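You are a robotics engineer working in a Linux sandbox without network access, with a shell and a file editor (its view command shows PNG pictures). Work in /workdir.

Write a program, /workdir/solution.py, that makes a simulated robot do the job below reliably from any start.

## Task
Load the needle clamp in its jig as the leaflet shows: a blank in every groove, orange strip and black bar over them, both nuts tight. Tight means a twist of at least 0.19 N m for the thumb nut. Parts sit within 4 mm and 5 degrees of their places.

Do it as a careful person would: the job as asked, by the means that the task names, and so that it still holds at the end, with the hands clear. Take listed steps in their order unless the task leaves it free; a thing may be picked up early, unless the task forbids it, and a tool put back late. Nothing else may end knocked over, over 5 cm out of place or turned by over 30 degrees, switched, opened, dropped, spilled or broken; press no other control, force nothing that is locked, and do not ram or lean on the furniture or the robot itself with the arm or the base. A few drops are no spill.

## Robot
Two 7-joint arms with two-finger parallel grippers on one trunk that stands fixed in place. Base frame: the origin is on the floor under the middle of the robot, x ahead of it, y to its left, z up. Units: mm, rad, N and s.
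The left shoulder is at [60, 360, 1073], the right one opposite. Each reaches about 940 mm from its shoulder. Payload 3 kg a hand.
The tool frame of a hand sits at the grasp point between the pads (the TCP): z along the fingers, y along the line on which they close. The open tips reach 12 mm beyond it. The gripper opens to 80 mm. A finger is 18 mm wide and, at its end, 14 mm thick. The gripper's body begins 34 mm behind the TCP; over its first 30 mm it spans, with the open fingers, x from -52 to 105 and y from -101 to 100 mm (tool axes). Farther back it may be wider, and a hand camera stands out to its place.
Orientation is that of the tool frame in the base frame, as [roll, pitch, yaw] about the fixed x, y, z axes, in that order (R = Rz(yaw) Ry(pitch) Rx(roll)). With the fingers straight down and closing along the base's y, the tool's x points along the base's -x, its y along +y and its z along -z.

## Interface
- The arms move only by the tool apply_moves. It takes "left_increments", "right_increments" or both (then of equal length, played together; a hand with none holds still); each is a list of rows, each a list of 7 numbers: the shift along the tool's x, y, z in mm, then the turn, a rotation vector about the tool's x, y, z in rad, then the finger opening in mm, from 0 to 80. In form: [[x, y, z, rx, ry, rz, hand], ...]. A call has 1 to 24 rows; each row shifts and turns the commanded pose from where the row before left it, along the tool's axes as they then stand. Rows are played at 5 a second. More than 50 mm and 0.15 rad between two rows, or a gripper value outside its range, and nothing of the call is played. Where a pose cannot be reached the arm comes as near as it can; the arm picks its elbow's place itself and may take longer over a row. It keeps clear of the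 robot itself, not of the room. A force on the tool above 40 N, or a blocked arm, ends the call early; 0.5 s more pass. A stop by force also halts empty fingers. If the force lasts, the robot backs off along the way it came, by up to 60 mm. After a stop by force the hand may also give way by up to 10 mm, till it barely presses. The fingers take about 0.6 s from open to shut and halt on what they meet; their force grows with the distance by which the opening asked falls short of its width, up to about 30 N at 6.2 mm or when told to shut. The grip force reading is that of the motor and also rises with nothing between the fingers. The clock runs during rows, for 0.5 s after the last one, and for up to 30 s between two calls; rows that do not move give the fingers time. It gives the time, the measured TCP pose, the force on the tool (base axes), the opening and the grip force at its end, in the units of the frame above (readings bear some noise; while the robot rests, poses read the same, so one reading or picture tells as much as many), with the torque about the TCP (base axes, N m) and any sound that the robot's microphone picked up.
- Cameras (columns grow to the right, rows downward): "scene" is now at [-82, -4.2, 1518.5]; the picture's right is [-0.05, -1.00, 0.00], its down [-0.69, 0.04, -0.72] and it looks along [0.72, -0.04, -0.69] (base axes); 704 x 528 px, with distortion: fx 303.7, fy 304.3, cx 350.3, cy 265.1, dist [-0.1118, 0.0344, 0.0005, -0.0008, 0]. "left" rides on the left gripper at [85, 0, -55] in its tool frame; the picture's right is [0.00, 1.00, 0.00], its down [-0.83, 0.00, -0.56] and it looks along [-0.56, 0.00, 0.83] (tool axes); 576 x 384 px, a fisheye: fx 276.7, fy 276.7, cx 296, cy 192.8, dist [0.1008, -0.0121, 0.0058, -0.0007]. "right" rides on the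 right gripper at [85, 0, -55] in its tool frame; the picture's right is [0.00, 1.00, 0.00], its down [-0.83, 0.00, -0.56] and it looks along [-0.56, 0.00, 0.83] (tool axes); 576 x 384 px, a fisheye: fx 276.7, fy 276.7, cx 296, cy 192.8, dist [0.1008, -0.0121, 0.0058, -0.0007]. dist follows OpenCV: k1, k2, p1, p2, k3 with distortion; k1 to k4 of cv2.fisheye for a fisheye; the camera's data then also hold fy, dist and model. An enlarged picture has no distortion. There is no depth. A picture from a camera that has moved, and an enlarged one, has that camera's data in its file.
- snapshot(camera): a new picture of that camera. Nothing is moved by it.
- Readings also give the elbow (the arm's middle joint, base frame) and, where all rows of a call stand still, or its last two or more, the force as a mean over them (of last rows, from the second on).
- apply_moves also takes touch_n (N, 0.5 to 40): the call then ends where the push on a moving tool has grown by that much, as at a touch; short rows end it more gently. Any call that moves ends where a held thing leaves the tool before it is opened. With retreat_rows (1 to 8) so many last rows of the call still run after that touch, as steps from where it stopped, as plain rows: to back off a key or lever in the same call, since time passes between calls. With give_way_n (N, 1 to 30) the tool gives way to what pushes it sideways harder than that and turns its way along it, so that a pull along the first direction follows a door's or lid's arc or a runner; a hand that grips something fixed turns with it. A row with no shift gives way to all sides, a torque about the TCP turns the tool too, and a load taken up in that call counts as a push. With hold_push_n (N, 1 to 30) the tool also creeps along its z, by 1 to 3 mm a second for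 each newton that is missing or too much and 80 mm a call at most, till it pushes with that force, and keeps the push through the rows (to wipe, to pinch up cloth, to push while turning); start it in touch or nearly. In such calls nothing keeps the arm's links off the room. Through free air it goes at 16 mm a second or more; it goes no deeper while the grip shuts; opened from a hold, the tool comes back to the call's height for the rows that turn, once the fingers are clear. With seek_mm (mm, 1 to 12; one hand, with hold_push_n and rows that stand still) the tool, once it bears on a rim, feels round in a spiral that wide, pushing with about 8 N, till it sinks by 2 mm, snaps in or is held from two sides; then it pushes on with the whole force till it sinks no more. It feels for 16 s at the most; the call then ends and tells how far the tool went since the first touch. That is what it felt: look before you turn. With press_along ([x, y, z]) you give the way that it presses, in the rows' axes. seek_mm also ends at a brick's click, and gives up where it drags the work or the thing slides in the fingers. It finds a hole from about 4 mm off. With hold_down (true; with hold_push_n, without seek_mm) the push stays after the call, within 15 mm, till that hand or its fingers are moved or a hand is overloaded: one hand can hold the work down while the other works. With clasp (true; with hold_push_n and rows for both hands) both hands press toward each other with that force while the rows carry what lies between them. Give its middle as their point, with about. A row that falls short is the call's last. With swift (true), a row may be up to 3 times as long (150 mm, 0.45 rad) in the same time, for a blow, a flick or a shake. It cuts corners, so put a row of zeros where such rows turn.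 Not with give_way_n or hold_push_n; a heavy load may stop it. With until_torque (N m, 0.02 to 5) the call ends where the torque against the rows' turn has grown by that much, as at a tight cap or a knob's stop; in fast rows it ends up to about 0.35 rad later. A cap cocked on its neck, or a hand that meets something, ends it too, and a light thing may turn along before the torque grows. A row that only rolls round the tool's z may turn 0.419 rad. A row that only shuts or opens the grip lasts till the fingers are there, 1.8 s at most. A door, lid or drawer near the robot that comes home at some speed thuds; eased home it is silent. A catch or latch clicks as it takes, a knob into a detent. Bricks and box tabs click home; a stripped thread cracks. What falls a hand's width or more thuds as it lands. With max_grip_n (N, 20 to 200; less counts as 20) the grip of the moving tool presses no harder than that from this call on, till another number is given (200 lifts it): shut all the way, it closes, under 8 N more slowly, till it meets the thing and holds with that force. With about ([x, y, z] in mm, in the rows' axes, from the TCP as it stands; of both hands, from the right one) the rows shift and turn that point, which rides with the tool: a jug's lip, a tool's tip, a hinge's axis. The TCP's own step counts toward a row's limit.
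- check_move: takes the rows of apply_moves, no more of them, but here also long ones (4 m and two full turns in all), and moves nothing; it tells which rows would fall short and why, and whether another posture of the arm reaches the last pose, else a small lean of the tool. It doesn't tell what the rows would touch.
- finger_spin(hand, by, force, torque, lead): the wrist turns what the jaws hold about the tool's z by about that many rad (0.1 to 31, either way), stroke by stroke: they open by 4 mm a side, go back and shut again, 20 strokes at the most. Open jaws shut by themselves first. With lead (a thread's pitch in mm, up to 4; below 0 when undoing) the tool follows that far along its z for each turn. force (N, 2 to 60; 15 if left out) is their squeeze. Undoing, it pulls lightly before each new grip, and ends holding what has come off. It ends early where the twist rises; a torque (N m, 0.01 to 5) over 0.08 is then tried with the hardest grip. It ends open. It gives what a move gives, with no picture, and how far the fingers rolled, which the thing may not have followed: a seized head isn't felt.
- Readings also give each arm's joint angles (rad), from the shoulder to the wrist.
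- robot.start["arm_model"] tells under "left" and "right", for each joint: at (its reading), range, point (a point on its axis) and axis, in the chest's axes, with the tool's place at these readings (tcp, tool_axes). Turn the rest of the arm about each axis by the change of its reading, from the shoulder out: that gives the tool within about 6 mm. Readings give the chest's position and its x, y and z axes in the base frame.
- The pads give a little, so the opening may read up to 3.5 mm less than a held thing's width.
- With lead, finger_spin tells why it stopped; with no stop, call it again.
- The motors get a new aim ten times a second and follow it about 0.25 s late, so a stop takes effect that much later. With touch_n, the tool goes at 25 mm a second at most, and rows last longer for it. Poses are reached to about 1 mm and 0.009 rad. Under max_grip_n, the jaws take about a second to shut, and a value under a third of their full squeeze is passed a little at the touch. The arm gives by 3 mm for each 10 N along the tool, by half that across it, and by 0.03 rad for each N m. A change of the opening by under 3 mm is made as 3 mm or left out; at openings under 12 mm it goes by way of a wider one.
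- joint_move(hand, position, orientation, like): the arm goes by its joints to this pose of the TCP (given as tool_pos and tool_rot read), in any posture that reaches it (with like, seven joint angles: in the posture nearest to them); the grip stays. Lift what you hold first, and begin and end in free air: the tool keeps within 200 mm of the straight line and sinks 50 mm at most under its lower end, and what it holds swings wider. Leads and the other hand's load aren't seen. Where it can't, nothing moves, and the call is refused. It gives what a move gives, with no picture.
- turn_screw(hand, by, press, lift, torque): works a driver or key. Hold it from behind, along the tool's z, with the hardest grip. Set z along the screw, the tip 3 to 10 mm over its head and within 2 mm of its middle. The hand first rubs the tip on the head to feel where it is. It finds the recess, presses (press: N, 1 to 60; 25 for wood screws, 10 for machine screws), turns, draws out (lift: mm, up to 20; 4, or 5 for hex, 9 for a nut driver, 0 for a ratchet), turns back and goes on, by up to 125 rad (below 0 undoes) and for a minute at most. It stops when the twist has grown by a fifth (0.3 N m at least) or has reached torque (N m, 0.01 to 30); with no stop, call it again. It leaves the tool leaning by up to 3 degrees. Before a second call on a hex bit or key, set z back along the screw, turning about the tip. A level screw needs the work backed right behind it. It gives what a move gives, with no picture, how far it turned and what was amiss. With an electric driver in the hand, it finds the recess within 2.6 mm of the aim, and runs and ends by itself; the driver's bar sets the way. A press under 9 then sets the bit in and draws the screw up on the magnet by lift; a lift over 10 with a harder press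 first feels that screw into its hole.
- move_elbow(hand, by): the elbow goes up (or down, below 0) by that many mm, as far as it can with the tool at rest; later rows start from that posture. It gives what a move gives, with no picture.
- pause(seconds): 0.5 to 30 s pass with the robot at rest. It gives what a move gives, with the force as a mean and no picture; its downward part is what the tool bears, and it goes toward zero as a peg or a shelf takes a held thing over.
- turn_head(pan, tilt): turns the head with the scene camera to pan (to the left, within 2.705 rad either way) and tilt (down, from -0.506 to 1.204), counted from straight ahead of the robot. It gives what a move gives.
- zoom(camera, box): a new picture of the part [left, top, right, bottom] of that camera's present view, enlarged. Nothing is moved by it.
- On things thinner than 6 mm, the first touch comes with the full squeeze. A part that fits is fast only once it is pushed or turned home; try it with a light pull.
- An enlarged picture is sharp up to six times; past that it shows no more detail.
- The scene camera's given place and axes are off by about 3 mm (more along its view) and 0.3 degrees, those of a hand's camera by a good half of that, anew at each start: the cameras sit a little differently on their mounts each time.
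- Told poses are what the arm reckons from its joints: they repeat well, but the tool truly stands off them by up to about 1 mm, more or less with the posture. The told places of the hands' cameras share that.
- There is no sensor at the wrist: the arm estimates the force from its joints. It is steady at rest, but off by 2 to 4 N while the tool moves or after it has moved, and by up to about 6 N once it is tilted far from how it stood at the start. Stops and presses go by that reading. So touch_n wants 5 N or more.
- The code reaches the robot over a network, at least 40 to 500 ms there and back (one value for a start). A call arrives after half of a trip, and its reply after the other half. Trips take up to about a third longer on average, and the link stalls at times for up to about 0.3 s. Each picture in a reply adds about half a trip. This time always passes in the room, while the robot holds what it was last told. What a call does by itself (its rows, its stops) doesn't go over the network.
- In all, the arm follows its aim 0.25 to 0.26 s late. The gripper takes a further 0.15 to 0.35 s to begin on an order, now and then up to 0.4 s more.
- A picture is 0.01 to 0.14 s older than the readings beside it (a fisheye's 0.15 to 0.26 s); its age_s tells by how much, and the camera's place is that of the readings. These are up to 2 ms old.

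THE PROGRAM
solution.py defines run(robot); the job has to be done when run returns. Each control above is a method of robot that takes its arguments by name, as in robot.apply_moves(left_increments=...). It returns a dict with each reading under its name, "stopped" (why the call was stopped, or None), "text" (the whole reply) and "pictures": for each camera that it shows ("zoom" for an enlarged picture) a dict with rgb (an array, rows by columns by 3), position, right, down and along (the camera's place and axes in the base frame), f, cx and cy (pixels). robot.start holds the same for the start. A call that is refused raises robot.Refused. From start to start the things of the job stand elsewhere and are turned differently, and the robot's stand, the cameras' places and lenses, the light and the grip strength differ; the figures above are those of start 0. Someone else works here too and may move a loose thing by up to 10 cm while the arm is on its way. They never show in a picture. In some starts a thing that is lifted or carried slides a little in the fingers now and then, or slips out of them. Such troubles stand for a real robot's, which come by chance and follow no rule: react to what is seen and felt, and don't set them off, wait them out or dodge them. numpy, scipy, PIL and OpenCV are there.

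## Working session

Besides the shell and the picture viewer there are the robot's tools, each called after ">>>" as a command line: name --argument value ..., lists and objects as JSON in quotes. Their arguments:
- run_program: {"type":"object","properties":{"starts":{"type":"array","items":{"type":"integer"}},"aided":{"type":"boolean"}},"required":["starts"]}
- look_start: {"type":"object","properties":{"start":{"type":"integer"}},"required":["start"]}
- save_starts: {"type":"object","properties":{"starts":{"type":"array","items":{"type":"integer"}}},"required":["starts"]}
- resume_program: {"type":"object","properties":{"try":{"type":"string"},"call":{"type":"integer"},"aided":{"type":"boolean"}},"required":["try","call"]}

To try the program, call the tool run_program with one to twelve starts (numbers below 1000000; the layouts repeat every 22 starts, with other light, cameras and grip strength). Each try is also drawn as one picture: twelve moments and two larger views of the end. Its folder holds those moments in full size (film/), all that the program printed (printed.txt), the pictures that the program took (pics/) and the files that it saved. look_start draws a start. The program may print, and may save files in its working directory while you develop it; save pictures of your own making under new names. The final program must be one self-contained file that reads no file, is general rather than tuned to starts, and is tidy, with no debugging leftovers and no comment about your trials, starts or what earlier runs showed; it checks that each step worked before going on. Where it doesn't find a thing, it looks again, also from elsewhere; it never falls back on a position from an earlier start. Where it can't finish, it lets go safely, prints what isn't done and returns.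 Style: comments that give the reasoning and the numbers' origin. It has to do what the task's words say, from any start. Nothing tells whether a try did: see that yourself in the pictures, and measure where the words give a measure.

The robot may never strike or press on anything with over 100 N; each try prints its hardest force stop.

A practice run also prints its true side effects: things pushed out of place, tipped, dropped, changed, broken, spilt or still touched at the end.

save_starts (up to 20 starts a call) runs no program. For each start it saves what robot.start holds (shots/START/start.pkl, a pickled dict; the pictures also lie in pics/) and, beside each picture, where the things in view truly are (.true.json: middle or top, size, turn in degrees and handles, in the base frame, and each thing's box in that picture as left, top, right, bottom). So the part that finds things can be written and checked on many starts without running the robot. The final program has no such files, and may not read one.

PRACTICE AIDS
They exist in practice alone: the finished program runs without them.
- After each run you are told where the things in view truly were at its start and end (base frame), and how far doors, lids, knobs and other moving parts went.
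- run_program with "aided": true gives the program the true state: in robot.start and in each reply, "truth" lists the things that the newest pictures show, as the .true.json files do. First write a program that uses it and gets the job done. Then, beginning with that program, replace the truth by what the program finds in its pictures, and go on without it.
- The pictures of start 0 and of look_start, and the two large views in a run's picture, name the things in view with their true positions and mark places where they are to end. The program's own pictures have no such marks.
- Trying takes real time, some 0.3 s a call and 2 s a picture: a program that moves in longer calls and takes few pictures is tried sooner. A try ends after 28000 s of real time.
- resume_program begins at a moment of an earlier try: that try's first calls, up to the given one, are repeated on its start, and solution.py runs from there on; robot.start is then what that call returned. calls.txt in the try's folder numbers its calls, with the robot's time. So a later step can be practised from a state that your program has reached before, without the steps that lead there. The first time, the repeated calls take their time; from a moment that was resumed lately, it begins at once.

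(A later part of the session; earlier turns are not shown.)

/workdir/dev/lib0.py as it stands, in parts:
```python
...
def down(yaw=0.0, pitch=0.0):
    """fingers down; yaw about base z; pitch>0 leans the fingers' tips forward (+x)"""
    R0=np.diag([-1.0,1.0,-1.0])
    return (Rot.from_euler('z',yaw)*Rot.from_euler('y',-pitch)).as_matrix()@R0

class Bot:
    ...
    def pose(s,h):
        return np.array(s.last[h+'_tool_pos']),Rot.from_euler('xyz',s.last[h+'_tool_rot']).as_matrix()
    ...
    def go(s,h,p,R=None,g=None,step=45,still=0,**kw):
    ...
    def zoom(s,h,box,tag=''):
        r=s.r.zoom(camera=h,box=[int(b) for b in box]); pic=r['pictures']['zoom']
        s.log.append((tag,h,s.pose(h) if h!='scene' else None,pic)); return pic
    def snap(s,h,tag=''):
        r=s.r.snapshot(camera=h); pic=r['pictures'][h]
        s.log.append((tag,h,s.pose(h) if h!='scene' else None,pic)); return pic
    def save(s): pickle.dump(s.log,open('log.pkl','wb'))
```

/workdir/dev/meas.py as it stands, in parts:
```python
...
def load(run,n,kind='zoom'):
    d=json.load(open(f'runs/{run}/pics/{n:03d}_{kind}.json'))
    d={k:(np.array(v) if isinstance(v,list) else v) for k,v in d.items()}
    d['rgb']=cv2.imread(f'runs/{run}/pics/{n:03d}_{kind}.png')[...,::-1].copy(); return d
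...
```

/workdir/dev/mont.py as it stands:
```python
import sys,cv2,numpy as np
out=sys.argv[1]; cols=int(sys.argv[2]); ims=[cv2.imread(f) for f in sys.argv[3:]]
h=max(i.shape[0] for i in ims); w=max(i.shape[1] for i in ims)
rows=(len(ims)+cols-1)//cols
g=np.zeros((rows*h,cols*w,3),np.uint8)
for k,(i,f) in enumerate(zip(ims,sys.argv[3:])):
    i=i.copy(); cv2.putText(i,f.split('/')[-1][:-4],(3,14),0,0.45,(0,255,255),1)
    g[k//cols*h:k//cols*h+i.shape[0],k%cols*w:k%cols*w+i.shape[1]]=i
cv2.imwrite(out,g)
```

```bash
cd /workdir; cat > /tmp/b.py <<'EOF'
import pickle,numpy as np,cv2
def project(pic,P):
    d=P-pic['position']; x=d@pic['right'];y=d@pic['down'];z=d@pic['along']
    x=x/z;y=y/z;r2=x*x+y*y;k=pic['dist']
    s=1+k[0]*r2+k[1]*r2*r2+k[4]*r2**3
    xd=x*s+2*k[2]*x*y+k[3]*(r2+2*x*x);yd=y*s+k[2]*(r2+2*y*y)+2*k[3]*x*y
    return pic['cx']+pic['f']*xd,pic['cy']+pic['fy']*yd
ims=[]
for s in range(12):
    d=pickle.load(open(f'shots/{s}/start.pkl','rb'));pic=d['pictures']['scene']
    xs=np.arange(1200,480,-2.);ys=np.arange(560,-640,-2.)
    X,Y=np.meshgrid(xs,ys,indexing='ij')
    u,v=project(pic,np.stack([X,Y,np.full_like(X,750)],-1))
    im=cv2.remap(pic['rgb'],u.astype('f4'),v.astype('f4'),cv2.INTER_CUBIC)
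    g=im.max(-1).astype(float); t=np.median(g[200:300,100:500])
    m=((g<0.62*t)&(im[...,2]<im[...,0]*1.45+5)).astype('u1'); m[:150]=0; m[:,:200]=0;m[:,390:]=0; m[300:]=0
    n,l,st,c=cv2.connectedComponentsWithStats(cv2.morphologyEx(m,cv2.MORPH_OPEN,np.ones((3,3))))
    k=1+np.argmax(st[1:,4]); r=cv2.minAreaRect(np.argwhere(l==k)[:,::-1].astype('f4'))
    print(s,1200-2*r[0][1],560-2*r[0][0],np.round(np.array(r[1])*2),round(r[2],1),pic['position'],round(pic['f']))
    for x in range(500,1200,100): cv2.line(im,(0,(1200-x)//2),(10,(1200-x)//2),(255,255,0))
    ims.append(im)
cv2.imwrite('pics/m.png',np.vstack([np.hstack(ims[i*3:i*3+3]) for i in range(4)])[...,::-1])
EOF
python3 /tmp/b.py
```

```text
0 776.0 -53.0 [168. 298.] 90.0 [ -82.    -4.2 1518.5] 304
1 765.0 -60.0 [166. 316.] 90.0 [ -81.5   -3.7 1519.3] 297
2 781.0 -60.0 [170. 316.] 90.0 [ -81.8   -8.9 1519.5] 377
3 777.0 -49.0 [170. 298.] 90.0 [ -82.1   -4.1 1518.3] 363
4 781.0 -46.0 [170. 296.] 90.0 [ -82.    -6.8 1518.9] 315
5 768.0 -50.0 [164. 296.] 90.0 [-8.1200e+01  1.0000e+00  1.5198e+03] 296
6 764.0000610351562 -53.0 [298. 168.] 0.0 [ -77.4  -12.7 1530.2] 384
7 781.0 -57.0 [170. 298.] 90.0 [ -80.8   -3.  1520.5] 326
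8 773.0 -53.0 [166. 294.] 90.0 [-8.1900e+01 -1.4000e+00  1.5184e+03] 359
9 776.0182495117188 -48.82373046875 [297. 170.] 0.5 [ -81.    -6.9 1520.8] 304
10 774.0 -48.0 [168. 296.] 90.0 [ -82.2   -6.4 1518.3] 357
11 787.0000610351562 -50.0 [170. 296.] 90.0 [ -81.7   -9.3 1519.7] 382
```

View /workdir/pics/m.png

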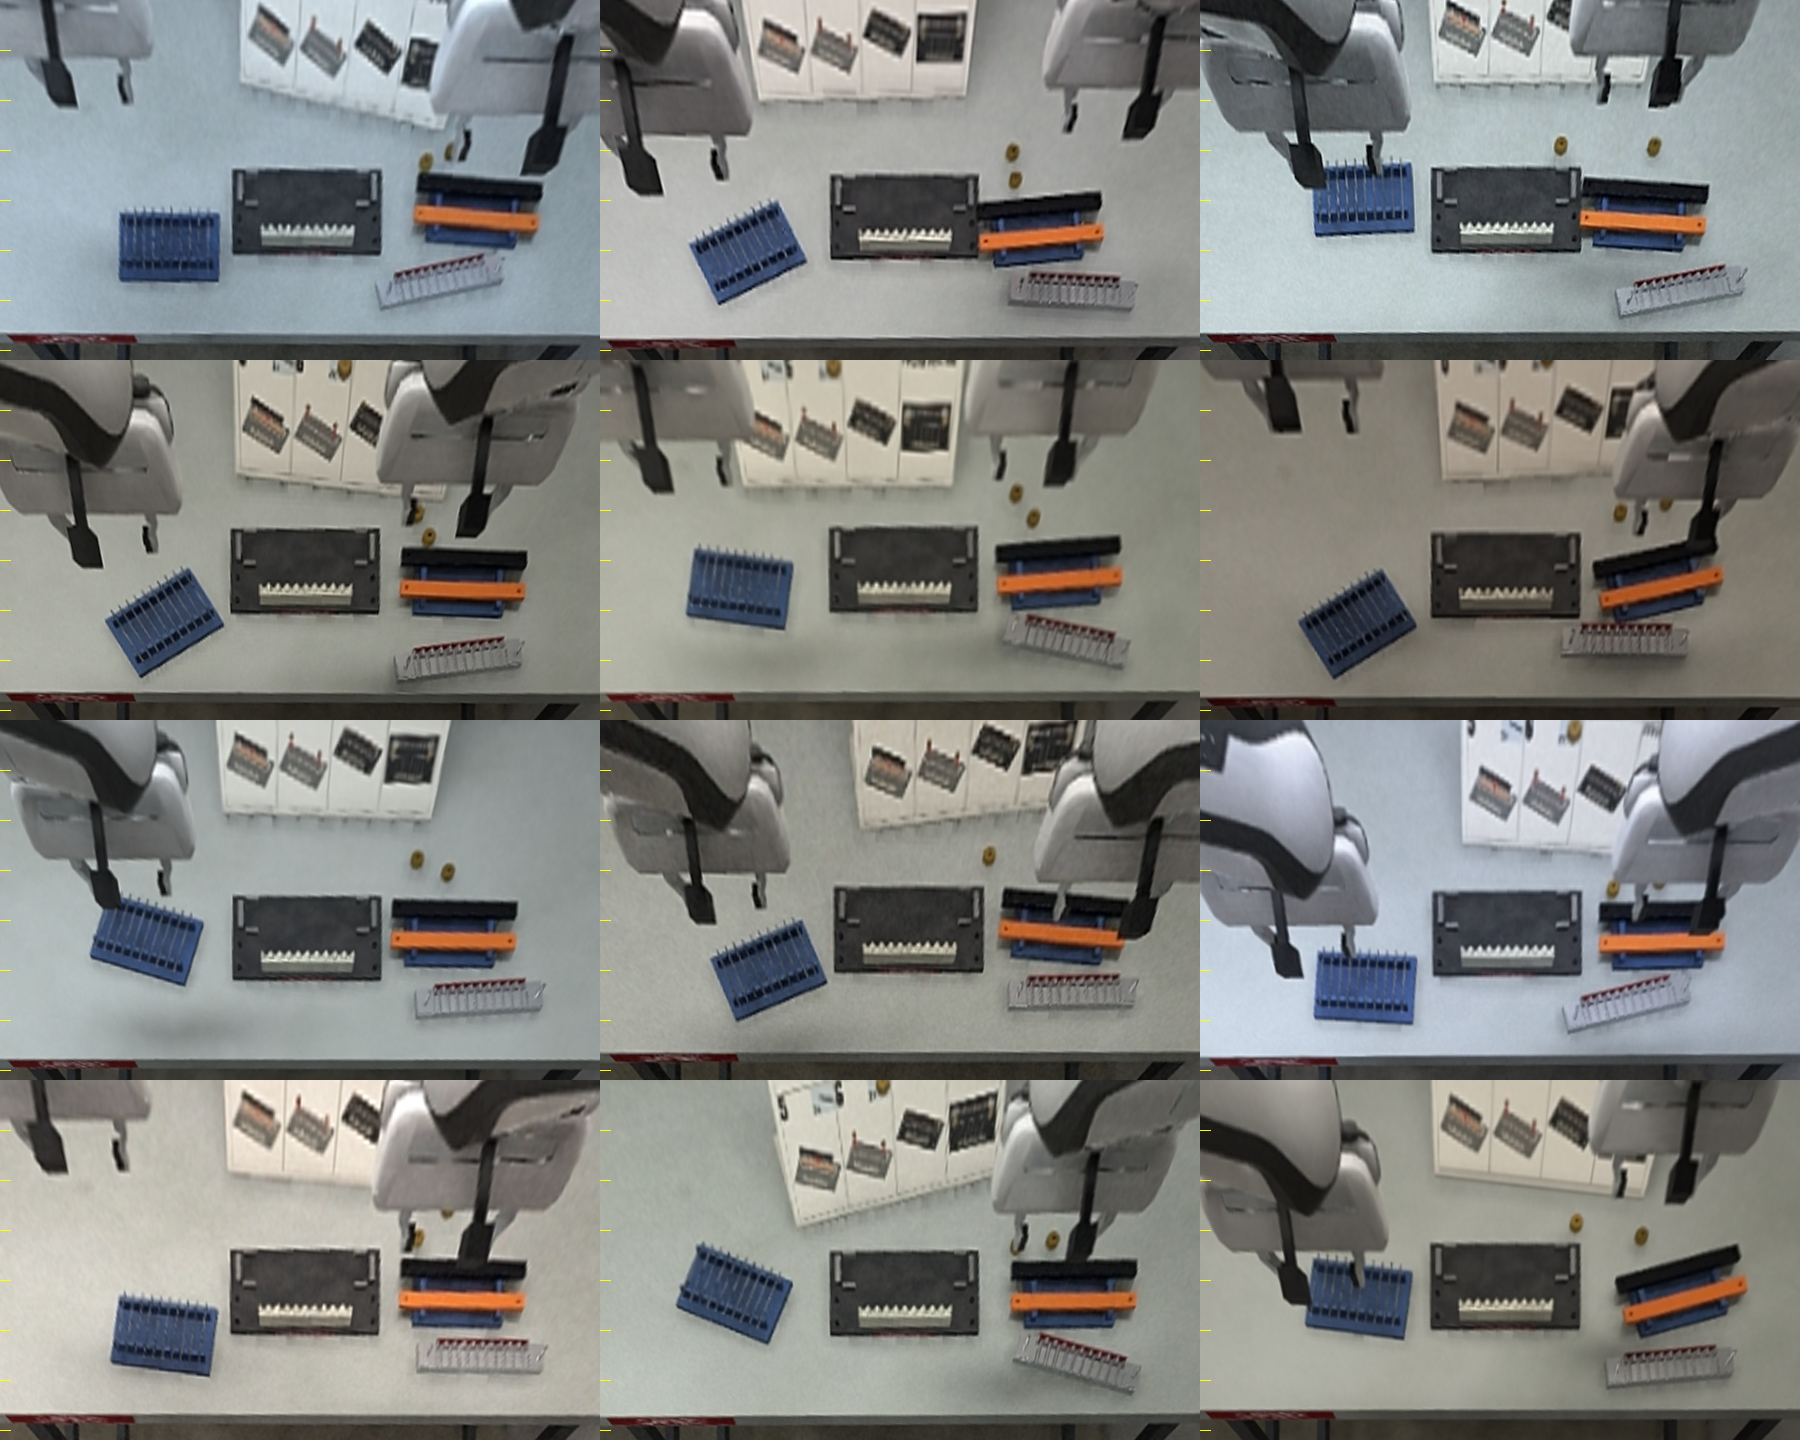

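```bash
cd /workdir; cat dev/lib0.py > solution.py; cat >> solution.py <<'EOF'
def run(robot):
    b=Bot(robot)
    # left camera looks horizontally at the right hand
    Rl=Rot.from_euler('x',-(np.pi/2-0.595)).as_matrix()@down(-np.pi/2)
    b.go('left',[500,130,1060],Rl,still=2)
    print(b.snap('left')['along'])
    b.go('right',[500,-170,1000],down(0),still=2)
    b.zoom('left',[296-110,192-110,296+110,192+110])
    b.go('right',[500,-190,1000],down(np.pi/2),still=2)
    b.zoom('left',[296-110,192-110,296+110,192+110])
    b.go('right',[500,-190,1000],down(np.pi*0.999),g=20,still=2)
    b.zoom('left',[296-110,192-110,296+110,192+110])
    b.zoom('scene',[300,200,500,350])
    b.go('right',[500,-190,1000],down(np.pi*1.25),still=2)
    print(b.last['text'])
    b.go('right',[500,-250,1000],down(np.pi/2),still=2)
    b.go('right',[600,-250,900],down(0),still=2)
    b.go('left',[500,300,1000],down(0),still=2)
    b.go('left',[760,60,850],down(0),still=2)
    for x in range(790,830,5):
        r=robot.check_move(left_increments=[[-(x-760.),0,0,0,0,0,80]]); print(x,r['text'][:300])
    for x in range(790,830,5):
        b.go('left',[x,60,850],down(0),still=2); print(b.last['left_joint angles'])
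    print(b.last['text'])
    b.save()
EOF
```

```text
(no output)
```

>>> run_program --starts '[6]'

```text
start 6: the program ran to its end; ended at 41 s after 30 calls; force stops 0; side effects: none; picture: runs/005_start6/film.png
truly, at the start (base frame, mm): grooved clamp jaw middle [654.0, -393.0, 761.0], turned -86.0 degrees; needle blank middle [800.0, 351.0, 762.0], turned -107.0 degrees; needle blank middle [796.0, 334.0, 762.0], turned -107.0 degrees; needle blank middle [792.0, 316.0, 762.0], turned -107.0 degrees; needle blank middle [785.0, 299.0, 762.0], turned -107.0 degrees; needle blank middle [781.0, 282.0, 762.0], turned -107.0 degrees; needle blank middle [776.0, 264.0, 762.0], turned -107.0 degrees; needle blank middle [769.0, 248.0, 762.0], turned -107.0 degrees; needle blank middle [765.0, 230.0, 762.0], turned -107.0 degrees; needle blank middle [761.0, 213.0, 762.0], turned -107.0 degrees; needle blank middle [754.0, 196.0, 762.0], turned -107.0 degrees; pressure strip middle [756.0, -337.0, 763.0], turned -91.0 degrees; clamp bar middle [815.0, -338.0, 765.0], turned -91.0 degrees; thumb nut middle [936.0, -271.0, 746.0], turned -96.0 degrees; thumb nut middle [910.0, -333.0, 746.0], turned -93.0 degrees; blank pallet middle [778.0, 273.0, 752.0], turned -107.0 degrees
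truly, at the end (base frame, mm): grooved clamp jaw middle [654.0, -393.0, 761.0], turned -86.0 degrees; needle blank middle [800.0, 351.0, 762.0], turned -107.0 degrees; needle blank middle [796.0, 334.0, 762.0], turned -107.0 degrees; needle blank middle [792.0, 316.0, 762.0], turned -107.0 degrees; needle blank middle [785.0, 299.0, 762.0], turned -107.0 degrees; needle blank middle [781.0, 282.0, 762.0], turned -107.0 degrees; needle blank middle [776.0, 264.0, 762.0], turned -107.0 degrees; needle blank middle [769.0, 248.0, 762.0], turned -107.0 degrees; needle blank middle [765.0, 230.0, 762.0], turned -107.0 degrees; needle blank middle [761.0, 213.0, 762.0], turned -107.0 degrees; needle blank middle [754.0, 196.0, 762.0], turned -107.0 degrees; pressure strip middle [756.0, -337.0, 763.0], turned -91.0 degrees; clamp bar middle [815.0, -338.0, 765.0], turned -91.0 degrees; thumb nut middle [936.0, -271.0, 746.0], turned -96.0 degrees; thumb nut middle [910.0, -333.0, 746.0], turned -93.0 degrees; blank pallet middle [778.0, 273.0, 752.0], turned -107.0 degrees
t the base axes)
825 left hand would fall short: row 1 (row 1: the arm is stretched; short by 17.0 mm and 0.0 rad; no clear posture reaches the last pose from here; it does with the tool turned by [0.0, -0.524, 0.0] rad about the base axes)
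go left [790  60 850] err [ 0.2 -0.5 -0.4] [ 0.0036 -0.003  -0.0056] F [-0.4, -0.3, 0.7] w 79.9 0.0 None t 33.5 []
[0.262, 1.108, 0.248, 0.911, -0.25, 1.143, 0.475]
go left [795  60 850] err [-0.6  0.2  0.2] [-0.0056 -0.004   0.0056] F [-1.2, -0.3, 0.7] w 79.9 0.2 None t 34.7 []
[0.262, 1.131, 0.25, 0.871, -0.241, 1.159, 0.473]
go left [800  60 850] err [-0.1  0.5 -0.3] [ 0.0056  0.005  -0.0036] F [-1.2, 0.0, 1.3] w 79.9 0.0 None t 35.9 []
[0.279, 1.194, 0.243, 0.75, -0.243, 1.223, 0.452]
go left [805  60 850] err [0.4 0.1 0. ] [-0.0046 -0.002   0.0056] F [-1.5, -0.9, 1.2] w 79.9 0.0 None t 37.1 []
[0.286, 1.229, 0.243, 0.686, -0.237, 1.241, 0.45]
go left [810  60 850] err [-0.6 -0.1  0.9] [-0.0006  0.     -0.0056] F [-1.2, -1.8, 1.2] w 79.9 0.0 None t 38.5 []
[0.323, 1.346, 0.215, 0.461, -0.215, 1.346, 0.415]
go left [815  60 850] err [-5.7 -0.2  0.8] [-0.0006  0.     -0.0056] F [-1.1, -1.9, 1.1] w 79.9 0.1 None t 39.3 []
[0.323, 1.346, 0.215, 0.461, -0.215, 1.346, 0.415]
go left [820  60 850] err [-10.7  -0.2   0.8] [-0.0006  0.     -0.0056] F [-1.1, -1.9, 1.2] w 79.9 0.1 None t 40.1 []
[0.323, 1.346, 0.215, 0.461, -0.215, 1.346, 0.415]
go left [825  60 850] err [-15.4   1.    1. ] [-0.0006  0.     -0.0056] F [-1.1, -1.0, 1.2] w 79.9 0.0 None t 41.0 []
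[0.321, 1.346, 0.215, 0.461, -0.215, 1.346, 0.414]
t: 41.0
left_tool_pos: [809.6, 61.0, 851.0]
left_tool_rot: [-3.141, 0.0, 3.136]
left_contact_force: [-1.1, -1.0, 1.2]
left_ft_torque: [-0.04, -0.23, -0.08]
left_grip_width: 79.9
left_gripper_force: 0.0
left_joint angles: [0.321, 1.346, 0.215, 0.461, -0.215, 1.346, 0.414]
left_elbow: [364.1, 240.0, 1065.0]
left hand out of reach, approached as far as the arm can: row 1 (row 1: the arm is stretched; short by 16.0 mm and 0.0 rad)
right_tool_pos: [600.2, -250.6, 900.4]
right_tool_rot: [-3.136, 0.0, 3.141]
right_contact_force: [1.8, -0.8, -1.0]
right_ft_torque: [-0.07, 0.19, 0.18]
right_grip_width: 20.3
right_gripper_force: 0.1
right_joint angles: [-0.262, 0.29, 0.463, 2.21, -0.211, 0.684, 0.347]
right_elbow: [225.1, -366.1, 1355.1]
left joints allow a turn about the tool's z of: [4.014, -1.745]
chest position: [0.0, -0.1, 1073.1]
chest axes: [[1.0, 0.0, 0.0], [0.0, 1.0, 0.0], [0.0, 0.0, 1.0]]
head pan, tilt: [-0.145, 0.63]
```

```bash
cd /workdir; head -c 1800 runs/005_start6/printed.txt | grep -v '^left_\|^right_\|^chest'; P=runs/005_start6/pics; F=($(ls $P/*zoom.png)); echo ${F[@]}; python3 dev/mont.py pics/m.png 2 ${F[@]:0:4}
```

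```text
go left [ 500  130 1060] err [0.4 0.3 0.2] [-0.0012  0.0037 -0.0003] F [-1.4, -0.1, 0.5] w 79.9 0.0 None t 3.6 []
[-0.0013 -1.      0.0035]
go right [ 500 -170 1000] err [0.1 0.8 0.4] [-0.0006  0.002   0.0016] F [0.3, 2.6, -0.8] w 79.9 0.1 None t 7.0 []
go right [ 500 -190 1000] err [ 0.  -0.8  0.8] [ 0.004  -0.0016 -0.0072] F [0.0, 0.6, -1.6] w 79.9 0.1 None t 10.6 []
go right [ 500 -190 1000] err [-0.2  0.3 -0.5] [-0.0016  0.      0.0051] F [-0.7, 0.8, -1.9] w 20.3 0.0 None t 14.2 []
go right [ 500 -190 1000] err [-0.1  0.4 -0.2] [ 0.0017 -0.0011  0.0006] F [0.6, -0.7, -1.5] w 20.3 0.0 None t 16.9 []
t: 16.9
right joints allow a turn about the tool's z of: [6.283, 0.0]
head pan, tilt: [-0.145, 0.63]
go right [ 500 -250 1000] err [ 0.  -0.1  0.1] [ 0.     -0.0006  0.0008] F [0.5, 1.7, 0.0] w 20.3 0.1 None t 21.3 []
go right [ 600 -250  900] err [ 0.4 -0.9  0.2] [-0.0056  0.     -0.0006] F [-0.2, 1.4, 0.2] w 20.3 0.0 None t 24.7 []
go left [ 500  300 1000] err [ 0.3  0.2 -0.3] [ 0.0016 -0.009  -0.00
runs/005_start6/pics/005_zoom.png runs/005_start6/pics/007_zoom.png runs/005_start6/pics/010_zoom.png runs/005_start6/pics/011_zoom.png
```

View /workdir/pics/m.png

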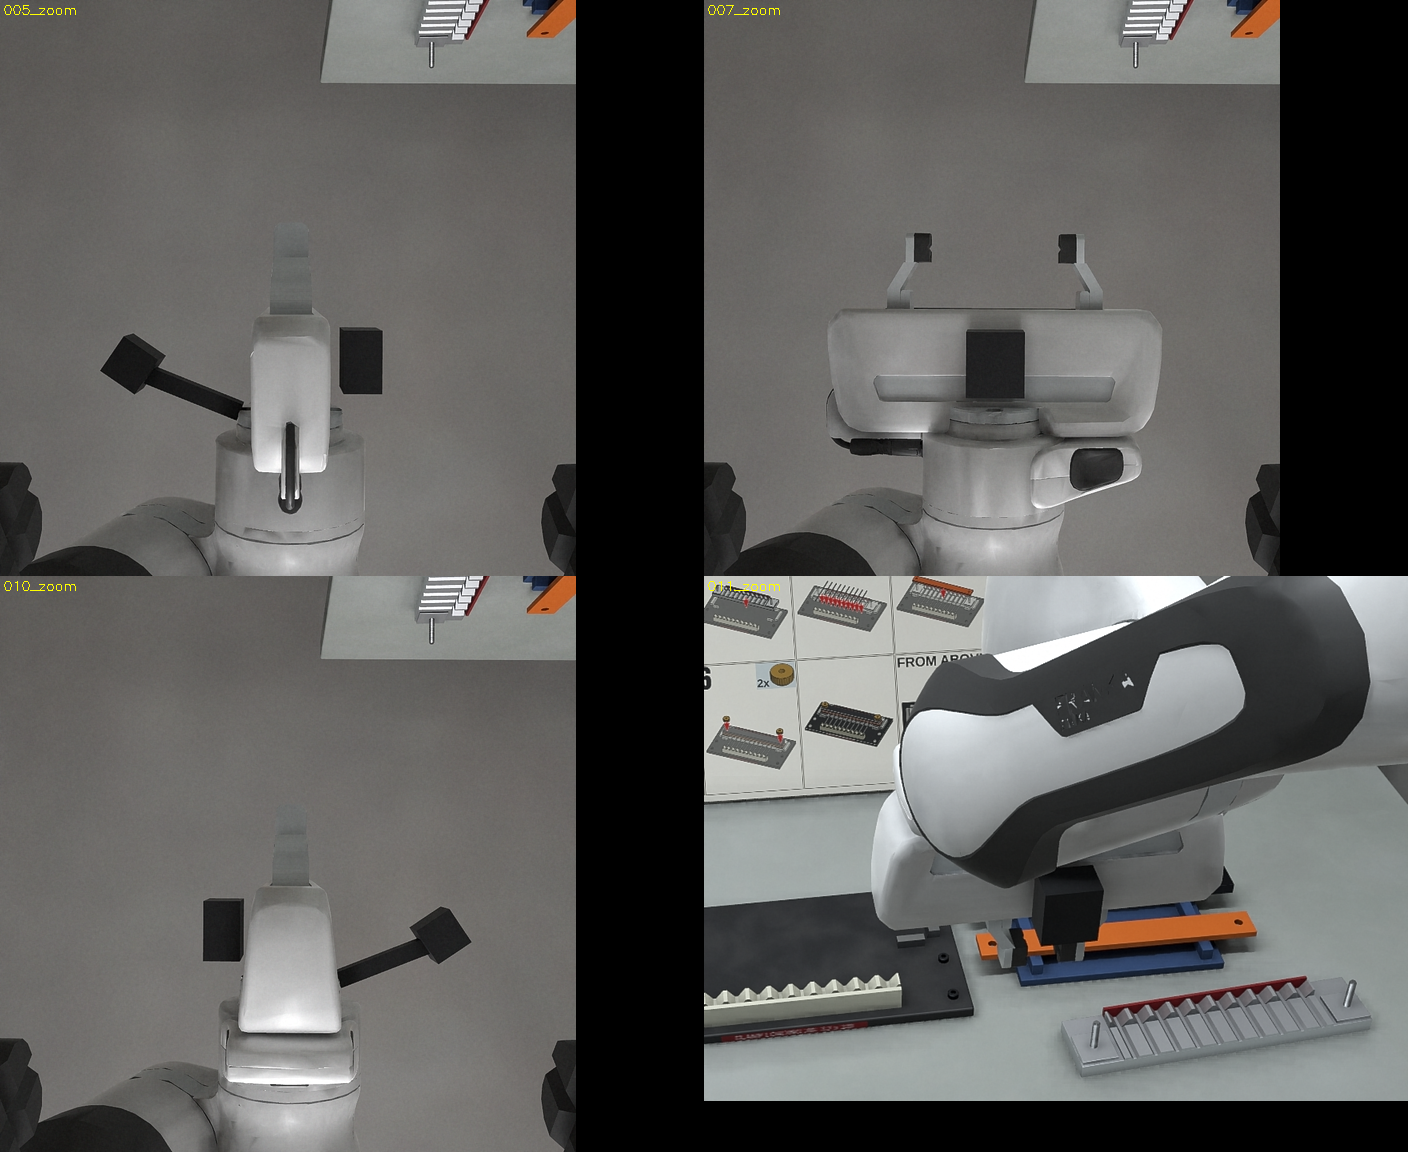

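```bash
cd /workdir; cat dev/lib0.py > solution.py; cat >> solution.py <<'EOF'
import time
def run(robot):
    b=Bot(robot); h='right'
    cmd=list(b.pose(h))
    def go(p,R=None,still=0,step=45,tag='',**kw):
        R=cmd[1] if R is None else R; p=np.array(p,float)
        rows=b.rows(cmd[0],cmd[1],p,R,80,step)+[[0,0,0,0,0,0,80]]*still
        t0=time.time()
        for i in range(0,len(rows),24): b.last=robot.apply_moves(right_increments=rows[i:i+24],**kw)
        cmd[:]=p,R; rep(tag+' %.1fs'%(time.time()-t0))
    def rep(tag):
        p1,R1=b.pose(h)
        print(tag,np.round(cmd[0],1),'err',np.round(p1-cmd[0],2),np.round(1000*Rot.from_matrix(R1@cmd[1].T).as_rotvec(),1),'F',b.last[h+'_contact_force'],b.last[h+'_ft_torque'],b.last['stopped'],b.last['t'])
    R=down(np.pi/2,0)
    R=Rot.from_euler('y',-0.17).as_matrix()@R
    go([600,-300,950],R)
    go([815,-50,850]); b.last=robot.pause(seconds=1); rep('pause'); b.last=robot.pause(seconds=3); rep('pause')
    go([815,-50,820],still=2)
    for k in range(6): go([815+0.3*(k+1),-50,820],tag='x')
    for k in range(6): go([816.8-0.3*(k+1),-50,820],tag='x')
    for k in range(6): go([815,-50+0.3*(k+1),820],tag='y')
    for k in range(4): go([815,-48.2,820-3*(k+1)],tag='z')
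    for k in range(4): go([815,-48.2,808+3*(k+1)],tag='z')
    for k in range(6): go(cmd[0],Rot.from_euler('z',0.002*(k+1)).as_matrix()@R,tag='rz')
    for k in range(4): go(cmd[0],tag='0')
    go([815,-48.2,800],step=2,tag='slow')
    go([815,-48.2,820],step=2,tag='slow')
    # touch on the jig plate
    go([790,-48.2,780],down(0,0.2))
    go([790,-48.2,750],step=5,touch_n=6,tag='touch'); print(b.last['text'][-500:])
    b.last=robot.pause(seconds=1); rep('pause')
    go(cmd[0],tag='0',still=2)
    go(cmd[0]+[0,0,20],tag='up',still=2)
    go(cmd[0]+[0,0,20],tag='up',still=2)
EOF
```

```text
(no output)
```

>>> run_program --starts '[6]'

```text
start 6: the program ran to its end; ended at 57 s after 49 calls; force stops 0; side effects: none; picture: runs/006_start6/film.png
truly, at the start (base frame, mm): grooved clamp jaw middle [654.0, -393.0, 761.0], turned -86.0 degrees; needle blank middle [800.0, 351.0, 762.0], turned -107.0 degrees; needle blank middle [796.0, 334.0, 762.0], turned -107.0 degrees; needle blank middle [792.0, 316.0, 762.0], turned -107.0 degrees; needle blank middle [785.0, 299.0, 762.0], turned -107.0 degrees; needle blank middle [781.0, 282.0, 762.0], turned -107.0 degrees; needle blank middle [776.0, 264.0, 762.0], turned -107.0 degrees; needle blank middle [769.0, 248.0, 762.0], turned -107.0 degrees; needle blank middle [765.0, 230.0, 762.0], turned -107.0 degrees; needle blank middle [761.0, 213.0, 762.0], turned -107.0 degrees; needle blank middle [754.0, 196.0, 762.0], turned -107.0 degrees; pressure strip middle [756.0, -337.0, 763.0], turned -91.0 degrees; clamp bar middle [815.0, -338.0, 765.0], turned -91.0 degrees; thumb nut middle [936.0, -271.0, 746.0], turned -96.0 degrees; thumb nut middle [910.0, -333.0, 746.0], turned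 -93.0 degrees; blank pallet middle [778.0, 273.0, 752.0], turned -107.0 degrees
truly, at the end (base frame, mm): grooved clamp jaw middle [654.0, -393.0, 761.0], turned -86.0 degrees; needle blank middle [800.0, 351.0, 762.0], turned -107.0 degrees; needle blank middle [796.0, 334.0, 762.0], turned -107.0 degrees; needle blank middle [792.0, 316.0, 762.0], turned -107.0 degrees; needle blank middle [785.0, 299.0, 762.0], turned -107.0 degrees; needle blank middle [781.0, 282.0, 762.0], turned -107.0 degrees; needle blank middle [776.0, 264.0, 762.0], turned -107.0 degrees; needle blank middle [769.0, 248.0, 762.0], turned -107.0 degrees; needle blank middle [765.0, 230.0, 762.0], turned -107.0 degrees; needle blank middle [761.0, 213.0, 762.0], turned -107.0 degrees; needle blank middle [754.0, 196.0, 762.0], turned -107.0 degrees; pressure strip middle [756.0, -337.0, 763.0], turned -91.0 degrees; clamp bar middle [815.0, -338.0, 765.0], turned -91.0 degrees; thumb nut middle [936.0, -271.0, 746.0], turned -96.0 degrees; thumb nut middle [910.0, -333.0, 746.0], turned -93.0 degrees; strip rest middle [785.0, -337.0, 750.0], turned -91.0 degrees
] [-0.28, 0.14, 0.2] None 35.1
rz 0.3s [815.  -48.2 820. ] err [0.4 0.4 0.9] [ 2.  -0.6  0.8] F [-0.3, -1.1, 0.0] [-0.14, 0.11, 0.25] None 35.9
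rz 0.4s [815.  -48.2 820. ] err [0.4 0.5 1.1] [ 2.  -0.6 -1.2] F [-0.4, -0.9, 0.1] [-0.15, 0.1, 0.25] None 36.7
rz 0.6s [815.  -48.2 820. ] err [0.4 0.4 1. ] [ 2.  -0.6 -3.2] F [0.1, -1.0, -0.1] [-0.15, 0.14, 0.25] None 37.6
rz 0.4s [815.  -48.2 820. ] err [0.4 0.4 1. ] [ 2.  -0.6 -5.2] F [-0.2, -1.1, 0.1] [-0.14, 0.11, 0.25] None 38.4
0 0.3s [815.  -48.2 820. ] err [0.4 0.4 1. ] [ 2.  -0.6 -5.2] F [-0.2, -1.0, -0.1] [-0.15, 0.12, 0.25] None 39.2
0 0.7s [815.  -48.2 820. ] err [0.4 0.4 1. ] [ 2.  -0.6 -5.2] F [-0.2, -0.9, 0.2] [-0.16, 0.11, 0.25] None 40.0
0 0.3s [815.  -48.2 820. ] err [0.4 0.4 1. ] [ 2.  -0.6 -5.2] F [-0.1, -0.9, 0.1] [-0.15, 0.12, 0.25] None 40.9
0 0.5s [815.  -48.2 820. ] err [0.4 0.4 1. ] [ 2.  -0.6 -5.2] F [-0.1, -0.8, -0.1] [-0.17, 0.12, 0.25] None 41.7
slow 1.1s [815.  -48.2 800. ] err [1.  0.7 0.8] [ 2.  -0.6 -5.2] F [0.0, -0.3, -0.9] [-0.06, 0.03, 0.16] None 44.3
slow 2.2s [815.  -48.2 820. ] err [1.1 0.7 0.9] [ 2.  -0.6 -5.2] F [0.4, -0.8, -0.7] [-0.01, 0.01, 0.05] None 46.9
 1.3s [790.  -48.2 780. ] err [0.8 0.  0.6] [ 3.5 -0.  -2.9] F [1.6, 0.8, -2.0] [-0.18, 0.25, -0.01] None 50.0
touch 1.1s [790.  -48.2 750. ] err [ 0.6 -0.4 14.1] [0.4 3.  0.5] F [0.1, 0.3, -1.4] [-0.25, -0.06, 0.13] stopped in row 5 (right hand): the force on the tool changed by as much as was asked; the commanded pose now lies on the row's line, as far along as the tool got 51.6
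th: 79.9
right_gripper_force: 0.1
right_joint angles: [0.429, 1.136, -0.024, 1.121, -0.089, 0.705, 0.483]
right_elbow: [353.2, -228.0, 1131.1]
right joints allow a turn about the tool's z of: [1.745, -4.363]
chest position: [0.0, -0.1, 1073.1]
chest axes: [[1.0, 0.0, 0.0], [0.0, 1.0, 0.0], [0.0, 0.0, 1.0]]
head pan, tilt: [-0.145, 0.63]
stopped in row 5 (right hand): the force on the tool changed by as much as was asked; the commanded pose now lies on the row's line, as far along as the tool got
pause [790.  -48.2 750. ] err [ 0.7 -0.3 14.1] [1.6 1.  0.7] F [-0.3, 0.3, -1.2] [-0.25, -0.08, 0.12] None 53.3
0 0.5s [790.  -48.2 750. ] err [ 0.7 -0.3 14.1] [1.6 1.  0.7] F [-0.3, 0.3, -1.1] [-0.25, -0.08, 0.12] None 54.5
up 0.5s [790.  -48.2 770. ] err [ 0.4  0.5 14.3] [1.6 1.  0.7] F [-0.5, -0.5, -1.6] [-0.18, -0.06, 0.23] None 55.7
up 0.8s [790.  -48.2 790. ] err [ 0.6  0.6 14.1] [1.6 1.  0.7] F [0.4, -0.9, -0.7] [-0.15, 0.1, -0.01] None 56.9
```

```bash
cd /workdir; cat runs/006_start6/printed.txt | head -42
```

```text
 2.0s [ 600. -300.  950.] err [0.3 0.2 0.1] [ 4.  -2.6  2.8] F [-0.9, -0.6, -0.1] [-0.01, -0.01, 0.0] None 3.2
 1.2s [815. -50. 850.] err [-0.2  0.7  0. ] [ 2.   2.4 -0.2] F [-0.5, 0.7, -0.7] [-0.29, 0.11, 0.1] None 5.7
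pause [815. -50. 850.] err [0.9 0.8 1. ] [ 2.  -0.6 -1.2] F [0.6, -0.6, -0.5] [-0.12, 0.14, 0.18] None 7.3
pause [815. -50. 850.] err [0.9 0.8 0.9] [ 2.  -0.6 -1.2] F [0.5, -0.7, -0.9] [-0.12, 0.12, 0.18] None 10.9
 1.0s [815. -50. 820.] err [0.3 0.3 0.7] [ 2.  -0.6 -0.2] F [-0.4, -0.8, -0.9] [-0.02, 0.02, -0.06] None 12.1
x 0.4s [815.3 -50.  820. ] err [ 1.3 -0.1  1.2] [ 2.  -0.6 -1.2] F [-0.3, -0.3, -0.7] [-0.12, 0.09, 0.08] None 12.9
x 0.4s [815.6 -50.  820. ] err [0.7 0.1 0.7] [ 2.  -0.6 -1.2] F [-0.7, -0.1, -0.8] [-0.13, 0.06, 0.07] None 13.8
x 0.4s [815.9 -50.  820. ] err [0.4 0.1 0.7] [ 2.  -0.6 -1.2] F [-0.6, -0.2, -0.6] [-0.13, 0.08, 0.08] None 14.6
x 0.4s [816.2 -50.  820. ] err [0.1 0.1 0.7] [ 2.  -0.6 -1.2] F [-0.7, -0.3, -0.6] [-0.12, 0.07, 0.08] None 15.4
x 0.4s [816.5 -50.  820. ] err [0.5 0.1 0.8] [ 2.  -0.6 -1.2] F [-0.5, 0.1, -0.2] [-0.1, 0.01, 0.03] None 16.2
x 0.9s [816.8 -50.  820. ] err [0.3 0.  1. ] [ 2.  -0.6 -1.2] F [-0.6, 0.1, -0.4] [-0.11, 0.0, 0.02] None 17.0
x 0.4s [816.5 -50.  820. ] err [0.6 0.1 1. ] [ 2.  -0.6 -1.2] F [-0.4, 0.2, -0.3] [-0.12, 0.02, 0.02] None 17.9
x 0.4s [816.2 -50.  820. ] err [0.9 0.  1. ] [ 2.  -0.6 -1.2] F [-0.5, 0.3, -0.3] [-0.12, 0.01, 0.02] None 18.7
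x 0.4s [815.9 -50.  820. ] err [0.4 0.1 0.9] [ 2.  -0.6 -1.2] F [1.1, -0.6, 0.5] [-0.11, 0.18, 0.08] None 19.5
x 0.4s [815.6 -50.  820. ] err [0.6 0.2 0.9] [ 2.  -0.6 -1.2] F [1.1, -0.3, 0.2] [-0.13, 0.17, 0.07] None 20.3
x 0.4s [815.3 -50.  820. ] err [0.9 0.2 0.9] [ 2.  -0.6 -1.2] F [1.1, -0.4, 0.4] [-0.12, 0.17, 0.07] None 21.1
x 0.3s [815. -50. 820.] err [0.1 0.5 0.5] [ 2.  -0.6 -0.2] F [1.8, -1.0, 1.2] [-0.03, 0.3, 0.09] None 22.0
y 1.0s [815.  -49.7 820. ] err [0.2 0.2 0.9] [ 2.  -0.6 -1.2] F [1.6, -0.7, 1.2] [-0.05, 0.29, 0.12] None 22.8
y 0.5s [815.  -49.4 820. ] err [0.6 0.9 1.1] [ 2.  -0.6 -1.2] F [1.0, -0.6, 1.4] [-0.07, 0.23, 0.04] None 23.6
y 0.4s [815.  -49.1 820. ] err [0.4 0.6 0.7] [ 2.  -0.6 -1.2] F [1.0, -0.6, 1.6] [-0.07, 0.22, 0.04] None 24.4
y 0.4s [815.  -48.8 820. ] err [0.4 0.3 0.8] [ 2.  -0.6 -1.2] F [1.0, -0.6, 1.5] [-0.07, 0.22, 0.03] None 25.2
y 0.5s [815.  -48.5 820. ] err [0.4 0.  0.8] [ 2.  -0.6 -1.2] F [1.2, -0.6, 1.5] [-0.08, 0.24, 0.03] None 26.1
y 0.3s [815.  -48.2 820. ] err [0.6 0.7 1.1] [ 2.  -0.6 -1.2] F [1.6, -0.7, 0.4] [-0.14, 0.24, 0.05] None 26.9
z 0.4s [815.  -48.2 817. ] err [0.3 0.7 0.3] [ 2.  -0.6 -0.2] F [-0.1, 0.3, -0.4] [-0.19, 0.03, 0.06] None 27.7
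z 1.0s [815.  -48.2 814. ] err [0.6 0.6 0.2] [ 2.  -0.6 -1.2] F [0.8, -0.8, 0.1] [0.04, 0.23, 0.16] None 28.5
z 0.5s [815.  -48.2 811. ] err [0.6 0.5 0.5] [ 2.  -0.6 -1.2] F [1.0, -0.5, 0.7] [-0.05, 0.15, 0.15] None 29.4
z 0.4s [815.  -48.2 808. ] err [0.3 0.3 0.7] [ 2.  -0.6 -0.2] F [-0.1, -0.2, 0.6] [-0.23, 0.06, 0.23] None 30.2
z 0.4s [815.  -48.2 811. ] err [0.5 0.4 0.4] [ 2.  -0.6 -1.2] F [0.2, -0.9, -0.9] [-0.1, 0.07, 0.1] None 31.0
z 0.4s [815.  -48.2 814. ] err [0.7 0.4 1.1] [ 2.  -0.6 -1.2] F [-1.0, -0.3, -1.7] [-0.07, -0.07, 0.09] None 31.8
z 0.4s [815.  -48.2 817. ] err [0.7 0.3 1. ] [ 2.  -0.6 -1.2] F [-0.6, 0.1, -0.2] [-0.27, -0.02, 0.03] None 32.6
z 0.4s [815.  -48.2 820. ] err [0.4 0.4 1. ] [ 2.  -0.6 -1.2] F [0.1, -0.3, -0.4] [-0.22, 0.14, 0.2] None 33.5
rz 0.8s [815.  -48.2 820. ] err [0.4 0.5 1. ] [ 2.  -0.6 -3.2] F [0.1, -0.2, -0.3] [-0.23, 0.14, 0.2] None 34.3
rz 0.4s [815.  -48.2 820. ] err [0.4 0.5 1. ] [ 2.  -0.6 -5.2] F [0.1, 0.3, -0.2] [-0.28, 0.14, 0.2] None 35.1
rz 0.3s [815.  -48.2 820. ] err [0.4 0.4 0.9] [ 2.  -0.6  0.8] F [-0.3, -1.1, 0.0] [-0.14, 0.11, 0.25] None 35.9
rz 0.4s [815.  -48.2 820. ] err [0.4 0.5 1.1] [ 2.  -0.6 -1.2] F [-0.4, -0.9, 0.1] [-0.15, 0.1, 0.25] None 36.7
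rz 0.6s [815.  -48.2 820. ] err [0.4 0.4 1. ] [ 2.  -0.6 -3.2] F [0.1, -1.0, -0.1] [-0.15, 0.14, 0.25] None 37.6
rz 0.4s [815.  -48.2 820. ] err [0.4 0.4 1. ] [ 2.  -0.6 -5.2] F [-0.2, -1.1, 0.1] [-0.14, 0.11, 0.25] None 38.4
0 0.3s [815.  -48.2 820. ] err [0.4 0.4 1. ] [ 2.  -0.6 -5.2] F [-0.2, -1.0, -0.1] [-0.15, 0.12, 0.25] None 39.2
0 0.7s [815.  -48.2 820. ] err [0.4 0.4 1. ] [ 2.  -0.6 -5.2] F [-0.2, -0.9, 0.2] [-0.16, 0.11, 0.25] None 40.0
0 0.3s [815.  -48.2 820. ] err [0.4 0.4 1. ] [ 2.  -0.6 -5.2] F [-0.1, -0.9, 0.1] [-0.15, 0.12, 0.25] None 40.9
0 0.5s [815.  -48.2 820. ] err [0.4 0.4 1. ] [ 2.  -0.6 -5.2] F [-0.1, -0.8, -0.1] [-0.17, 0.12, 0.25] None 41.7
slow 1.1s [815.  -48.2 800. ] err [1.  0.7 0.8] [ 2.  -0.6 -5.2] F [0.0, -0.3, -0.9] [-0.06, 0.03, 0.16] None 44.3
```

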